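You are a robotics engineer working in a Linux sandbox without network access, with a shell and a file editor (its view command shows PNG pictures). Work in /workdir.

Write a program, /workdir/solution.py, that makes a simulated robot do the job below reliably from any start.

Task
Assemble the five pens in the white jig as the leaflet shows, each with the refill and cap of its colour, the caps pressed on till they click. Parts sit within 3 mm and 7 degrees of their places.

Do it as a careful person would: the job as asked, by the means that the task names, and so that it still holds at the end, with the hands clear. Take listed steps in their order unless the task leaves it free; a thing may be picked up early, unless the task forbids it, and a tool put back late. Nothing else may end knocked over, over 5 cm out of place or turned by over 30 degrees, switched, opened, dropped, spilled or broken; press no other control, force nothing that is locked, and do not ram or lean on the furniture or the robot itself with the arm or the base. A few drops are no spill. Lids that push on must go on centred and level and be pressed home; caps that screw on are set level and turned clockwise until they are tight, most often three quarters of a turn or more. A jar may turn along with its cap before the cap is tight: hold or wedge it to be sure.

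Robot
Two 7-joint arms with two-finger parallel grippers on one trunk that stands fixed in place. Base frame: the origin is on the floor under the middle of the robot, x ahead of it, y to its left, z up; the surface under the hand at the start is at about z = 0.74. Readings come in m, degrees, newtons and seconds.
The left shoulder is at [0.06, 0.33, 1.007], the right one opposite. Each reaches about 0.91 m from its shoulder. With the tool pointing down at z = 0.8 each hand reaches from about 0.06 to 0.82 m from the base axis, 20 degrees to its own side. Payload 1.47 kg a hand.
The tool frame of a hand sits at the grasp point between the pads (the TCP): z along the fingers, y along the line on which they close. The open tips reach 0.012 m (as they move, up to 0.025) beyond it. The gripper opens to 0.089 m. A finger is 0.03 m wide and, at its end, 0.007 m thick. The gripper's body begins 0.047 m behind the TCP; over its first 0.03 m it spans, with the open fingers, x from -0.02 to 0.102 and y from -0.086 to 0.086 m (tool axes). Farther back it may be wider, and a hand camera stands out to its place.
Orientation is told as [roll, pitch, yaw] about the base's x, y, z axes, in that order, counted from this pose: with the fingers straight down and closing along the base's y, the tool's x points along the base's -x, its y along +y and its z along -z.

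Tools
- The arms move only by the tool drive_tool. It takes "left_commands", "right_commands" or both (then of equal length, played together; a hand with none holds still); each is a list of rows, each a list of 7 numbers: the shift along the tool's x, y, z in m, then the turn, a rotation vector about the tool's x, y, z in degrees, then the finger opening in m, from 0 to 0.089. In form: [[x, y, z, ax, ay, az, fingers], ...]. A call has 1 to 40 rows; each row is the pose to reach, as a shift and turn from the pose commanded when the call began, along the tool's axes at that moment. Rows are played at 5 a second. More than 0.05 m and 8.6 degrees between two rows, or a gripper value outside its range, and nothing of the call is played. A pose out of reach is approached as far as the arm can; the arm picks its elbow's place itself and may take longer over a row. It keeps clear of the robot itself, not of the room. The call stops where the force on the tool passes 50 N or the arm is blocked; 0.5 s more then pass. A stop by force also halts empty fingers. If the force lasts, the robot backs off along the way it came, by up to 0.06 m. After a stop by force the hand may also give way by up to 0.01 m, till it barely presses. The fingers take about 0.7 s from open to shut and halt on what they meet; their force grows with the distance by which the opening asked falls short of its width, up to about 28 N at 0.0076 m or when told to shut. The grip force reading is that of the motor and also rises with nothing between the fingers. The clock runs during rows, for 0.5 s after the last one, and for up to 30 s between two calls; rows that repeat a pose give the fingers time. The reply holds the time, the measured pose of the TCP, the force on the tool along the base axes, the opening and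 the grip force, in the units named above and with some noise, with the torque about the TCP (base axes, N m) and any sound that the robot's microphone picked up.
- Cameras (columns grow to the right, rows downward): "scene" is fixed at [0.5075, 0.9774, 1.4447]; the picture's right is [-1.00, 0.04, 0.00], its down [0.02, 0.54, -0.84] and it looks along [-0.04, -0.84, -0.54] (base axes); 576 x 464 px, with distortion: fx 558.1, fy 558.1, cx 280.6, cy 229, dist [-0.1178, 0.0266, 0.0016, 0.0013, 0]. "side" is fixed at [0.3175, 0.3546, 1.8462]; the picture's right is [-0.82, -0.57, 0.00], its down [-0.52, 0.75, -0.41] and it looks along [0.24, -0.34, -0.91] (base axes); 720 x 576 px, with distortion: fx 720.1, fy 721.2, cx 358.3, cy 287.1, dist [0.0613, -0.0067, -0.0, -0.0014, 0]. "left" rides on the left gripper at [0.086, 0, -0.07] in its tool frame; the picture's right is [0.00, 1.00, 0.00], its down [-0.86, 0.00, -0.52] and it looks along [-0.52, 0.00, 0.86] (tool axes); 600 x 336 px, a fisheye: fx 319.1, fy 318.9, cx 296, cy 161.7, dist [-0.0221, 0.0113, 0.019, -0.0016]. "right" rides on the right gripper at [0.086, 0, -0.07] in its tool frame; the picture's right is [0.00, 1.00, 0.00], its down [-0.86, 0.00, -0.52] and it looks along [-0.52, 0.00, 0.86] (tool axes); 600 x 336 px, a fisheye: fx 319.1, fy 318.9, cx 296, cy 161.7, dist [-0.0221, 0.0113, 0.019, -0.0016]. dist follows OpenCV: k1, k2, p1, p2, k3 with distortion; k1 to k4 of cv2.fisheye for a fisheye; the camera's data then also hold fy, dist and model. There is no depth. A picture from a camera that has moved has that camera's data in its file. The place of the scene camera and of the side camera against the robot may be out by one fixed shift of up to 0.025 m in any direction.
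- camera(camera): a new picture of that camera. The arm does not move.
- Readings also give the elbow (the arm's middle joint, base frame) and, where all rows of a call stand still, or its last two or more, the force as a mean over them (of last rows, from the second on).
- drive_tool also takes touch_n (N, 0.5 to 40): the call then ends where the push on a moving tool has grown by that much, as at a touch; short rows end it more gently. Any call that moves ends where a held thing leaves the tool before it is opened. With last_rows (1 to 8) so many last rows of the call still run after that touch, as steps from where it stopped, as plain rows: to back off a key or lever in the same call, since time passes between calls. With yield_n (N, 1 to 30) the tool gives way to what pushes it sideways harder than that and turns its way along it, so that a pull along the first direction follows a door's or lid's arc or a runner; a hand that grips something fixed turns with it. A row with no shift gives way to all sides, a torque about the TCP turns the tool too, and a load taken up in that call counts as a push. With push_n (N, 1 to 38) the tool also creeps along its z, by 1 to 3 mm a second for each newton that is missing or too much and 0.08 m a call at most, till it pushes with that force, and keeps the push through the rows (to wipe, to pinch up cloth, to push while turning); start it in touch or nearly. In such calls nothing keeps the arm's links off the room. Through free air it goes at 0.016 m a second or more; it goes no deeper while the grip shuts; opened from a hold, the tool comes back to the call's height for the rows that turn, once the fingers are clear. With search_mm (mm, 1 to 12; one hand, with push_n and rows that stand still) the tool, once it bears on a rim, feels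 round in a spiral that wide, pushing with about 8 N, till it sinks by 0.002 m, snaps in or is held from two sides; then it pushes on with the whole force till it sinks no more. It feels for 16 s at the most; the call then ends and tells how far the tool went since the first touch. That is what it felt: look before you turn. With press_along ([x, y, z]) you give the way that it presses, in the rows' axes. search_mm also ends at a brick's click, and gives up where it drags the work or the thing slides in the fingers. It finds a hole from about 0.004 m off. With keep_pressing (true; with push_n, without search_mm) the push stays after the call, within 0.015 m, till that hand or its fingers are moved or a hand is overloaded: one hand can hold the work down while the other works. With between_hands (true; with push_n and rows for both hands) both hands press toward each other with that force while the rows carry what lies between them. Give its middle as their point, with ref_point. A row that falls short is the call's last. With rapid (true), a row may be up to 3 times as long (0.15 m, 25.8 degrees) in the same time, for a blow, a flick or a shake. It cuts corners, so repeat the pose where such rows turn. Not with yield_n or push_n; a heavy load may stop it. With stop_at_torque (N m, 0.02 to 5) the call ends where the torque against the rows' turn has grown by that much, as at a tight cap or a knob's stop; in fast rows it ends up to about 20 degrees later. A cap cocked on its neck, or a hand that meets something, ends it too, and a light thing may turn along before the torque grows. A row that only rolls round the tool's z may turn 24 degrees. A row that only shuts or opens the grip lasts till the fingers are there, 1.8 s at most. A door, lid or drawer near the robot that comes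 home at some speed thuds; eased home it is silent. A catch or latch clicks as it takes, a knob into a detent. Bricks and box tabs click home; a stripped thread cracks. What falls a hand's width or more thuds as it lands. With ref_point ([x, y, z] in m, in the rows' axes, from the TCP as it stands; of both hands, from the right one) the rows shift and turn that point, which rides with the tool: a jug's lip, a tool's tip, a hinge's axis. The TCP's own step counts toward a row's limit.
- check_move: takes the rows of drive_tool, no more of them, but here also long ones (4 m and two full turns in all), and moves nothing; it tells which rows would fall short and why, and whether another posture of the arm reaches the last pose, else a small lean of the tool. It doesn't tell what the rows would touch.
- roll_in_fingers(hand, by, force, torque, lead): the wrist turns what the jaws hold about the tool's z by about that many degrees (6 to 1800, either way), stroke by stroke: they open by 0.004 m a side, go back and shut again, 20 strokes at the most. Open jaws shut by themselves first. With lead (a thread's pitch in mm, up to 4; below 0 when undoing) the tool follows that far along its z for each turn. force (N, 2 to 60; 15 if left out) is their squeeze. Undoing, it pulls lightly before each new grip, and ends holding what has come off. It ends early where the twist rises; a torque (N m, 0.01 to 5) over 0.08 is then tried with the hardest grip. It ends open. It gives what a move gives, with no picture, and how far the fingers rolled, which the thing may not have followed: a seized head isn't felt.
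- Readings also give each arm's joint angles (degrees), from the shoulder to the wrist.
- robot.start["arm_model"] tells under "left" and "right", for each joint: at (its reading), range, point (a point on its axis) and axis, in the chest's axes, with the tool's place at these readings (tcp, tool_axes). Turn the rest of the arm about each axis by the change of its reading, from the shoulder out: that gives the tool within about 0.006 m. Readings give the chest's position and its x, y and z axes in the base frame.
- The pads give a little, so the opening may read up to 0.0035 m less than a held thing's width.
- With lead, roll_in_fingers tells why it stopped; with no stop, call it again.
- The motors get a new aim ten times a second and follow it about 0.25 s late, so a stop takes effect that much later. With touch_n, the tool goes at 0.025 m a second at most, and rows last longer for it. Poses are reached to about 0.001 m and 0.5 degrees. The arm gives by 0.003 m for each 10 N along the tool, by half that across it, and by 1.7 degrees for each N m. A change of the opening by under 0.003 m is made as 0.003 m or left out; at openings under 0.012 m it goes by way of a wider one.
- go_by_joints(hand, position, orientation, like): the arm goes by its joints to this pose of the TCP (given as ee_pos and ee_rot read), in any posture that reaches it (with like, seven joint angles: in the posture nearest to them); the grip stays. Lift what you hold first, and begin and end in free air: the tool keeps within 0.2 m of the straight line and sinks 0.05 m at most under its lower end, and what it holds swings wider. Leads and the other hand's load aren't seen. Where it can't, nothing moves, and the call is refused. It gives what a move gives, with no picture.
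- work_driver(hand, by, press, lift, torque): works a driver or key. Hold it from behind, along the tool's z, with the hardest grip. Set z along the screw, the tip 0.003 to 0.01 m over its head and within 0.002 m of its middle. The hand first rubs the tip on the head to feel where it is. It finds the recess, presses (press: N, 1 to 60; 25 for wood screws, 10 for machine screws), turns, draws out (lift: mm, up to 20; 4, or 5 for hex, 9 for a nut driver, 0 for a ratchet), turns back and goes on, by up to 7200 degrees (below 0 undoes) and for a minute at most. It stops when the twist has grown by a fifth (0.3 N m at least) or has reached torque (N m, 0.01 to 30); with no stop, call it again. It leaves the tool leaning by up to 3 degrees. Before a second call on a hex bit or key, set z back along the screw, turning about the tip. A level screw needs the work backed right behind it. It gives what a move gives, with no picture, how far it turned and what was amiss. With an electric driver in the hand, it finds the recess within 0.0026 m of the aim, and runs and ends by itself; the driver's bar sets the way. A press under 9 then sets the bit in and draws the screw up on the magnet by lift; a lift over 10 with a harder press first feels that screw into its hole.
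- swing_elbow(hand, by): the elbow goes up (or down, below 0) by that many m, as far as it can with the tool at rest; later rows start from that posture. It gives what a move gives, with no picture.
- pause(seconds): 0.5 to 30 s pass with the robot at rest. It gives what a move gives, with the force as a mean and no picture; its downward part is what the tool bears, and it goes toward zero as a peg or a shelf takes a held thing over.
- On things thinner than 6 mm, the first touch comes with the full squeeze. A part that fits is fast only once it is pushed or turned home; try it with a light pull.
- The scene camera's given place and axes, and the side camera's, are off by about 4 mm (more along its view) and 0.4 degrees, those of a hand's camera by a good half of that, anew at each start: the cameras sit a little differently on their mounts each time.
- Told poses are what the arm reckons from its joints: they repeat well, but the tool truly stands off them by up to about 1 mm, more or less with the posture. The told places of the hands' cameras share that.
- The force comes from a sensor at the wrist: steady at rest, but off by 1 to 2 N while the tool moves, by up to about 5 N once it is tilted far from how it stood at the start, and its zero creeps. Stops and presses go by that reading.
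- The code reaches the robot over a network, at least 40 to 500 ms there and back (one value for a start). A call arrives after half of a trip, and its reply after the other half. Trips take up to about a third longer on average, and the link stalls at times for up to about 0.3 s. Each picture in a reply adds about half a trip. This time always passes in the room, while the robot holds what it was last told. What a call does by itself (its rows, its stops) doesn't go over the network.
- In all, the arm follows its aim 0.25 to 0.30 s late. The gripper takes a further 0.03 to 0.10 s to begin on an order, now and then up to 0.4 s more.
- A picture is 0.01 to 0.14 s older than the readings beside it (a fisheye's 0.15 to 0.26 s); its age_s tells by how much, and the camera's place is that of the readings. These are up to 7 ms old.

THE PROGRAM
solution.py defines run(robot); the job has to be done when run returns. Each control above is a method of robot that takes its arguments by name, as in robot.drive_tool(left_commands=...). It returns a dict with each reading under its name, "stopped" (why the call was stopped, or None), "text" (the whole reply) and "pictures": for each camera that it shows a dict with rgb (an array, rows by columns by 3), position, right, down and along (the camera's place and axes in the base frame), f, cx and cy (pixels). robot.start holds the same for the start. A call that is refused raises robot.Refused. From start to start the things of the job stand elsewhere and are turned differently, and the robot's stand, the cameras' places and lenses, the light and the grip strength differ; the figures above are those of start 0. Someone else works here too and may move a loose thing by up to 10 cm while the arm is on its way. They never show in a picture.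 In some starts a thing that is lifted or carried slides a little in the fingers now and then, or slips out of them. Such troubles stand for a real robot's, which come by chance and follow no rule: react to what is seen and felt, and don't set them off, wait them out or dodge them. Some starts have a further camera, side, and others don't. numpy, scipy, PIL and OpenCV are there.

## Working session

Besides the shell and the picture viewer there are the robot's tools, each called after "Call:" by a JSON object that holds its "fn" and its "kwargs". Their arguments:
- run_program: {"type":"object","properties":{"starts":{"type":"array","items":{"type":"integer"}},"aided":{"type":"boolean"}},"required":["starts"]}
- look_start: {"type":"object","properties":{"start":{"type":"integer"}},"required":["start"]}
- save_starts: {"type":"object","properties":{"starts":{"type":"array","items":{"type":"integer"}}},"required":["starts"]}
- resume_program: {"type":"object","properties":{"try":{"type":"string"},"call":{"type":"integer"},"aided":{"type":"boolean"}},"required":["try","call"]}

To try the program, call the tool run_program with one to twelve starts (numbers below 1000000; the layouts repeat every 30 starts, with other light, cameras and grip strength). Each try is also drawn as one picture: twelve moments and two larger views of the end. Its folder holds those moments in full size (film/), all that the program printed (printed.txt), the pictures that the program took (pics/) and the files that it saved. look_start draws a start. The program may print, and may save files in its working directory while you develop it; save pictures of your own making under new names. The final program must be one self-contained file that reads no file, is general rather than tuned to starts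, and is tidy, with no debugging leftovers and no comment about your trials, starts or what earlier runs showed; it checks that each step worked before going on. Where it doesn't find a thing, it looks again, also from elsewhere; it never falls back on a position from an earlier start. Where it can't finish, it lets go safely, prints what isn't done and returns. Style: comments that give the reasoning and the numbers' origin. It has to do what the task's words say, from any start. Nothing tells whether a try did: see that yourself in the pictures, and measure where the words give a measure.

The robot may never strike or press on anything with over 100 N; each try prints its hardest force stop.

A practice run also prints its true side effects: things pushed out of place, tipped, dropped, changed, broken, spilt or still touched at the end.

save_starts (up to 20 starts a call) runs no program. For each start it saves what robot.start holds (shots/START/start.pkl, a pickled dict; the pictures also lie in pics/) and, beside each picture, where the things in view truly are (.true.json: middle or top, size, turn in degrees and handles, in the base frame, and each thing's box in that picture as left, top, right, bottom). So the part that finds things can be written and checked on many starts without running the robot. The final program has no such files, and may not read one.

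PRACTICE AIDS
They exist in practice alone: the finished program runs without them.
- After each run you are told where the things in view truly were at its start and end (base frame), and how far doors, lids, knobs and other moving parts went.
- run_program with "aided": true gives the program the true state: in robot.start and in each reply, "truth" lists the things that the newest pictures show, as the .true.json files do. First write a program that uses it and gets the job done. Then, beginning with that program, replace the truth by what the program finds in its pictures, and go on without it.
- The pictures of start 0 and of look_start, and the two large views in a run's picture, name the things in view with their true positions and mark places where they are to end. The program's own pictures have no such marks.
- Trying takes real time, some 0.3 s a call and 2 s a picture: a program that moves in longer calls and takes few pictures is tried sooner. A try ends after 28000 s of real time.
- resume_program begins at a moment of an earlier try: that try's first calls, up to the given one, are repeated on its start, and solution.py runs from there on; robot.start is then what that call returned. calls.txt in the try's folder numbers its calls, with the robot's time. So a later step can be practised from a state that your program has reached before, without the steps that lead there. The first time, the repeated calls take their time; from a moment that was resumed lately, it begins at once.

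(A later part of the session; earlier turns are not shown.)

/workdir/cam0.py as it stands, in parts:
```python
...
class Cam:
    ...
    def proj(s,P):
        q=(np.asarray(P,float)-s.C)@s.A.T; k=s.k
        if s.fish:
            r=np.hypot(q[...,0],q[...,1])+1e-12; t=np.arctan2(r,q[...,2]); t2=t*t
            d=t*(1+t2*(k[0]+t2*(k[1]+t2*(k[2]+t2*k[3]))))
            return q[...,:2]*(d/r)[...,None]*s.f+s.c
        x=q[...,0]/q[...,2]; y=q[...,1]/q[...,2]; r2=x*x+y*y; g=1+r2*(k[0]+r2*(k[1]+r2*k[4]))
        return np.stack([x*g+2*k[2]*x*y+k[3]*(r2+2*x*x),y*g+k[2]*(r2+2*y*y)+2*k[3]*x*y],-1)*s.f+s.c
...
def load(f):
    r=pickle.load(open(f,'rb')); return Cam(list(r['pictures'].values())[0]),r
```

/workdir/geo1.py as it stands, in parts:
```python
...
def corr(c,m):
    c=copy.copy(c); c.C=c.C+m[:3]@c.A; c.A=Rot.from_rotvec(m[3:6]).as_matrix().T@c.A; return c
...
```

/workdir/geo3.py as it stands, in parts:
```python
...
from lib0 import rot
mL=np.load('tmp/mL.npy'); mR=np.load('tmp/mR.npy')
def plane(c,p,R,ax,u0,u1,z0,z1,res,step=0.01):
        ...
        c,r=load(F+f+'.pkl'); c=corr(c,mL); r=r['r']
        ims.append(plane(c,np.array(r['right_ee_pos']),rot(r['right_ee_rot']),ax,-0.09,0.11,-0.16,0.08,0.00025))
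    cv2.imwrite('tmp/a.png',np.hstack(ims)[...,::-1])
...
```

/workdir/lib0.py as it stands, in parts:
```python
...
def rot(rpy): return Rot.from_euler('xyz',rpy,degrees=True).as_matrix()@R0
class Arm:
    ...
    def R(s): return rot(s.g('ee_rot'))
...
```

View /workdir/tmp/a.png

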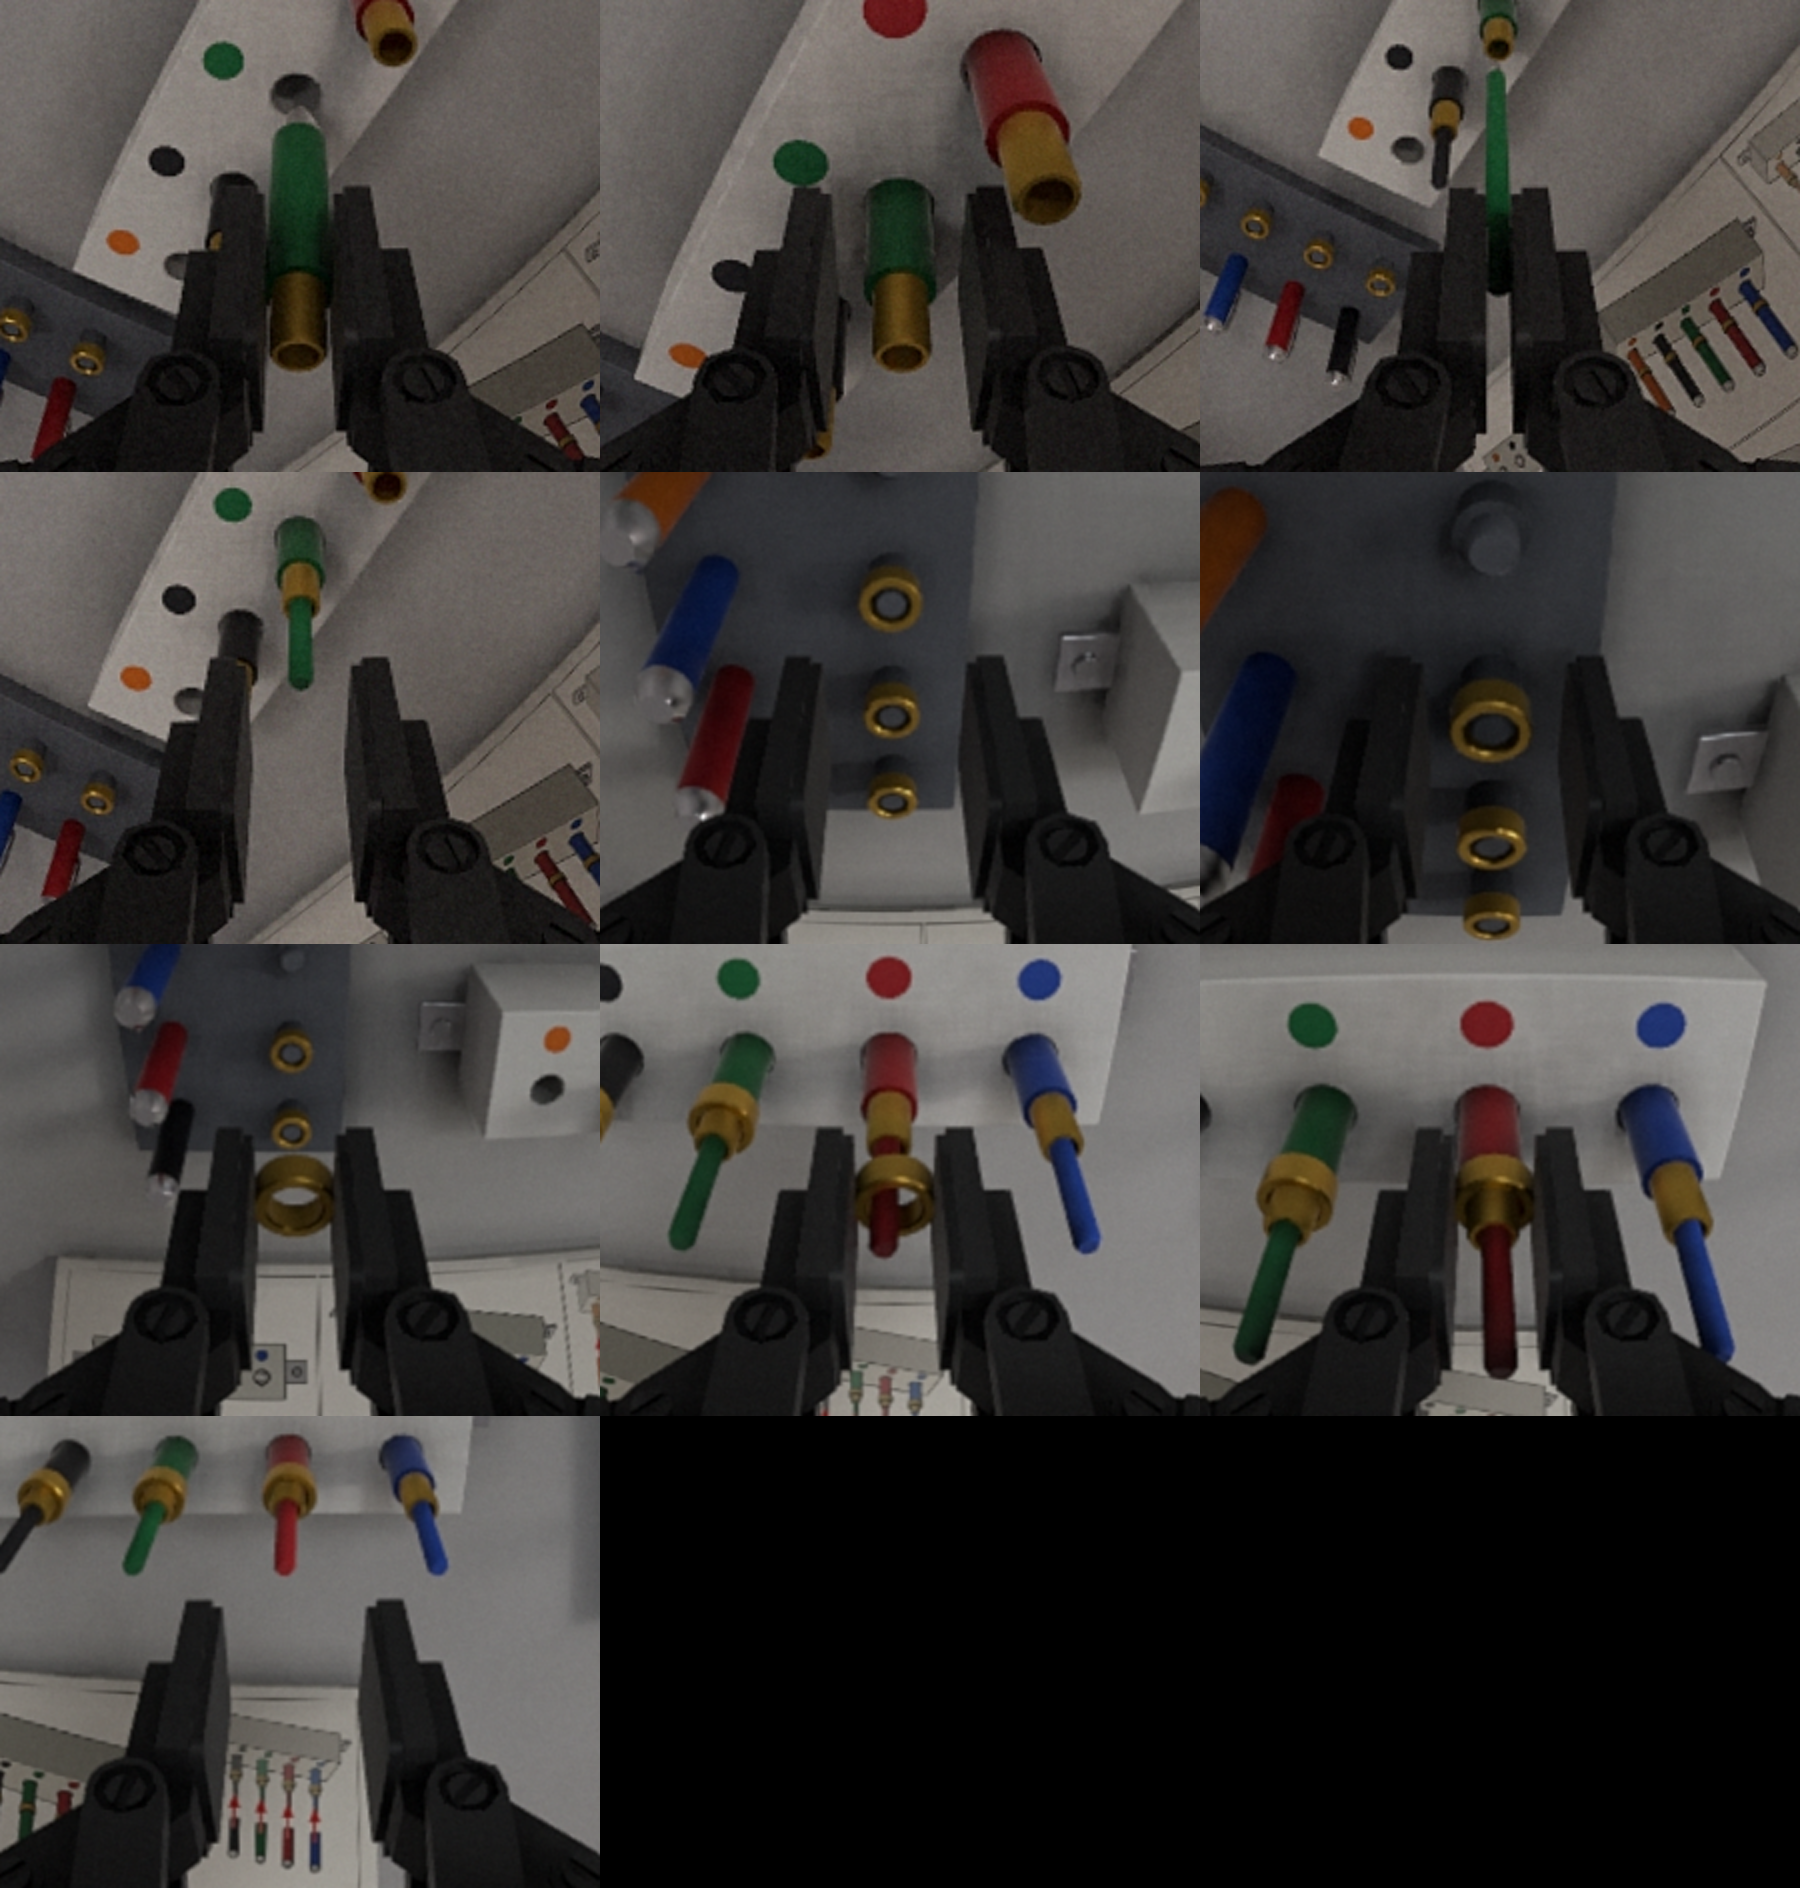

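View /workdir/tmp/b.png

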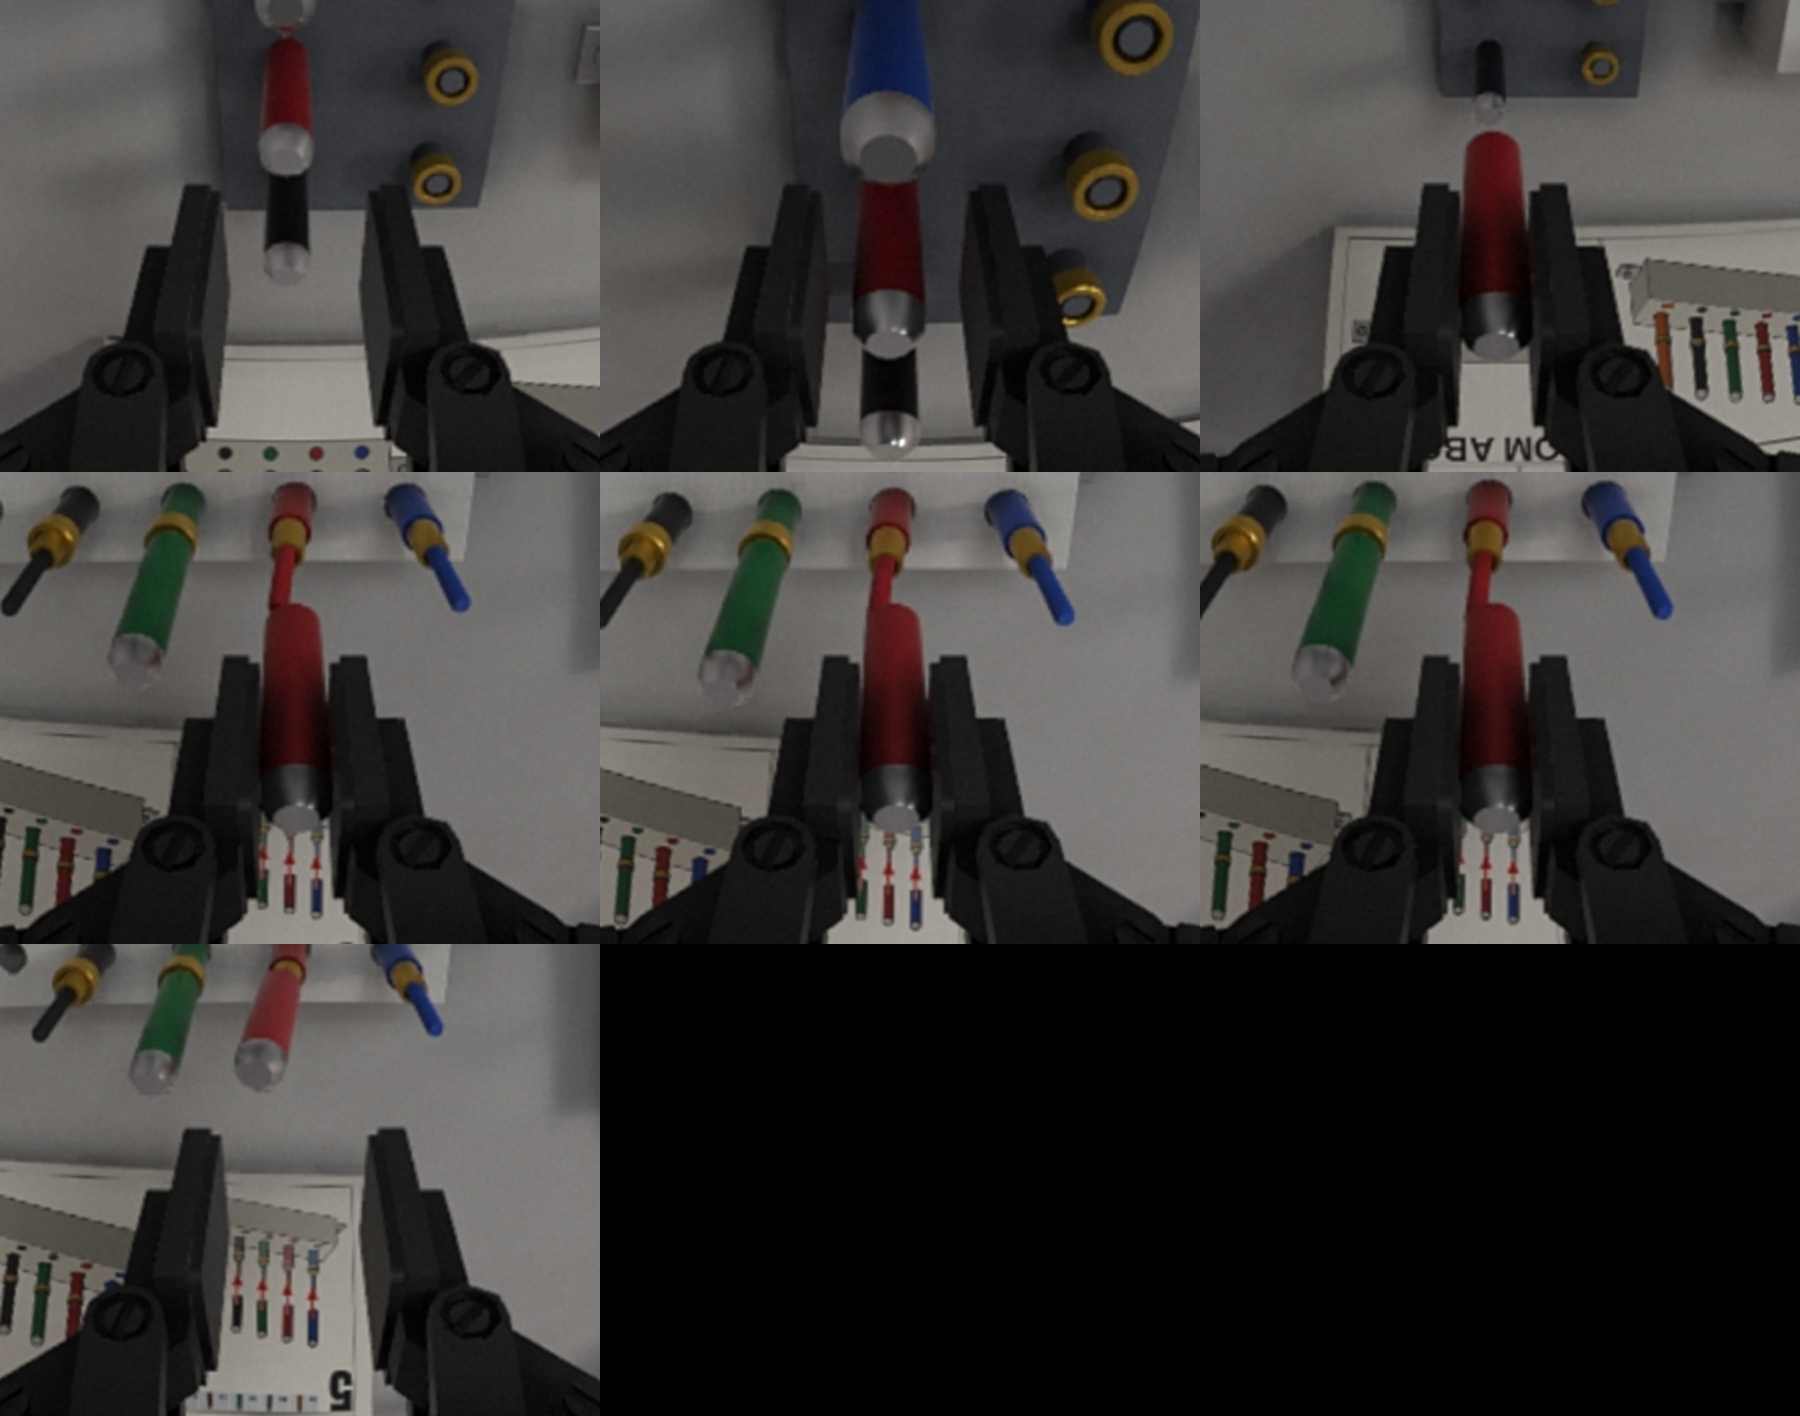

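```bash
cd /workdir && cat > tmp/h.py <<'E'
import sys; sys.path.insert(0,'/workdir')
from geo1 import *
from lib0 import rot
m=np.load('tmp/mL.npy'); out=[]
for f,ax in (('s1',0),('s2',1),('s3',1),('s4',1)):
    c,r=load(f'runs/010_start0/{f}.pkl'); c=corr(c,m); r=r['r']; p=np.array(r['right_ee_pos']); R=rot(r['right_ee_rot'])
    print(f,p,r['right_ee_rot'],r['right_opening'],(R.T@(c.C-p)).round(3))
    Z,H=np.meshgrid(np.arange(-130,70,0.25),np.arange(-110,110,0.25),indexing='ij')
    Q=np.zeros(Z.shape+(3,)); Q[...,2]=Z; Q[...,ax]=H
    uv=c.proj(p+Q@R.T/1000).astype(np.float32)
    o=cv2.remap(c.rgb,uv[...,0],uv[...,1],cv2.INTER_CUBIC); o=(255*(o/255.)**0.55).astype(np.uint8)[...,::-1].copy()
    for z in range(-120,70,20): cv2.line(o,(0,(z+130)*4),(880,(z+130)*4),(0,200,0),1); cv2.putText(o,str(z),(0,(z+130)*4),0,0.5,(0,0,255))
    for h in range(-100,110,20): cv2.line(o,((h+110)*4,0),((h+110)*4,800),(0,200,0),1); cv2.putText(o,str(h),((h+110)*4,790),0,0.5,(0,0,255))
    out.append(o)
cv2.imwrite('tmp/a.png',np.vstack([np.hstack(out[:2]),np.hstack(out[2:])]))
E
python3 tmp/h.py; python3 -c "
import pickle,pprint
d=pickle.load(open('shots/0/start.pkl','rb')); pprint.pprint(d['arm_model']['right']); print([k for k in d]); print({k:v for k,v in d['pictures']['left'].items() if k!='rgb'})
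for s in range(0,30,3):
    d=pickle.load(open(f'shots/{s}/start.pkl','rb')); print(s,d['left_ee_pos'],d['left_ee_rot'],d['right_ee_pos'],d['right_ee_rot'],d['chest position'],d['pictures']['left']['rgb'].shape,d['pictures']['left']['f'],d['pictures']['left'].get('model'))
"
```

```text
s1 [ 0.5197 -0.0493  1.0186] [-0.1, -0.1, 0.0] 0.0139 [0.037 0.124 0.04 ]
s2 [ 0.5199 -0.05    1.0204] [0.0, -0.2, -90.0] 0.0139 [ 0.325 -0.058 -0.038]
s3 [ 0.5207 -0.0505  1.0192] [-0.3, -0.2, 89.8] 0.0139 [-0.326  0.059 -0.037]
s4 [ 0.5207 -0.0505  1.0192] [-0.3, -0.2, 89.9] 0.0139 [-0.205  0.058 -0.014]
{'at': [64.94, -28.07, -25.52, 118.42, -11.74, 87.37, -137.36],
 'axis': [[0.0, 0.0, 1.0],
          [-0.9059, 0.4236, 0.0],
          [-0.1993, -0.4263, 0.8823],
          [-0.6564, 0.7267, 0.2028],
          [0.7348, 0.6767, -0.0465],
          [-0.6775, 0.7356, -0.0005],
          [-0.0001, -0.0007, -1.0]],
 'point': [[0.06, -0.33, 0.0],
           [0.06, -0.33, 0.0],
           [0.0016, -0.4549, 0.2585],
           [0.0398, -0.4266, 0.2808],
           [0.3047, -0.204, 0.3407],
           [0.3047, -0.204, 0.3407],
           [0.3606, -0.1526, 0.2437]],
 'range': [[-175.0, 175.0],
           [-116.0, 118.0],
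           [-175.0, 175.0],
           [-3.0, 181.0],
           [-175.0, 175.0],
           [-95.0, 178.0],
           [-175.0, 175.0]],
 'slides': [False, False, False, False, False, False, False],
 'tcp': [0.3606, -0.1527, 0.0939],
 'tool_axes': [[-1.0, 0.0, 0.0001],
               [0.0, 1.0, -0.0007],
               [-0.0001, -0.0007, -1.0]]}
['stopped', 'text', 'time_s', 'left_ee_pos', 'left_ee_rot', 'left_contact_force', 'left_moment', 'left_opening', 'left_gripper_force', 'left_joint angles', 'left_elbow', 'right_ee_pos', 'right_ee_rot', 'right_contact_force', 'right_moment', 'right_opening', 'right_gripper_force', 'right_joint angles', 'right_elbow', 'chest position', 'chest axes', 'pictures', 'arm_model']
{'position': array([0.2453, 0.6253, 1.1214]), 'right': array([ 2.4e-03,  1.0e+00, -1.0e-04]), 'down': array([ 0.8566, -0.002 ,  0.516 ]), 'along': array([ 0.516 , -0.0013, -0.8566]), 'f': 319.1, 'cx': 296.0, 'cy': 161.7, 'fy': 318.9, 'dist': array([-0.0221,  0.0113,  0.019 , -0.0016]), 'model': 'fisheye', 'age_s': 0.186}
0 [0.3312, 0.6245, 1.0514] [0.0, 0.0, -0.1] [0.3606, -0.1527, 1.1009] [0.0, 0.0, 0.0] [-0.0001, -0.0002, 1.0071] (336, 600, 3) 319.1 fisheye
3 [0.3576, 0.1598, 1.1002] [0.0, 0.0, 0.1] [0.3741, -0.1164, 1.0997] [0.0, 0.0, 0.0] [-0.0, 0.0001, 1.0071] (336, 600, 3) 319.1 fisheye
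6 [0.4394, 0.1453, 1.0659] [0.0, 0.0, 0.0] [0.4373, -0.1514, 1.0364] [0.0, 0.0, 0.0] [-0.0, -0.0, 1.007] (336, 600, 3) 319.1 fisheye
9 [0.3996, 0.2334, 1.0709] [-0.1, 0.0, 0.1] [0.4331, -0.1641, 1.009] [-0.2, -0.2, 0.3] [-0.0, -0.0, 1.0072] (336, 600, 3) 319.1 fisheye
12 [0.3698, 0.1285, 1.0832] [-0.1, 0.0, 0.1] [0.4514, -0.2846, 0.9959] [0.0, 0.0, 0.0] [0.0001, 0.0001, 1.0068] (336, 600, 3) 319.1 fisheye
15 [0.439, 0.1464, 1.0559] [0.0, 0.0, 0.1] [0.3901, -0.2487, 1.1005] [0.0, 0.0, 0.1] [-0.0002, -0.0001, 1.0071] (336, 600, 3) 319.1 fisheye
18 [0.4109, 0.2119, 1.0507] [0.3, 0.0, 0.0] [0.3824, -0.0819, 1.0943] [-0.1, 0.1, 0.1] [-0.0001, -0.0, 1.0072] (336, 600, 3) 319.1 fisheye
21 [0.369, 0.131, 1.0911] [0.0, 0.0, 0.1] [0.4127, -0.2089, 1.0545] [0.0, -0.1, 0.1] [0.0001, 0.0001, 1.007] (336, 600, 3) 319.1 fisheye
24 [0.4302, 0.3153, 0.9984] [-0.1, 0.0, 0.0] [0.4334, -0.1634, 1.0245] [0.0, 0.0, 0.0] [0.0001, -0.0001, 1.007] (336, 600, 3) 319.1 fisheye
27 [0.4358, 0.1552, 1.0711] [0.0, 0.0, 0.0] [0.2818, -0.5223, 1.0877] [0.0, 0.1, -0.1] [0.0002, -0.0001, 1.007] (336, 600, 3) 319.1 fisheye
```

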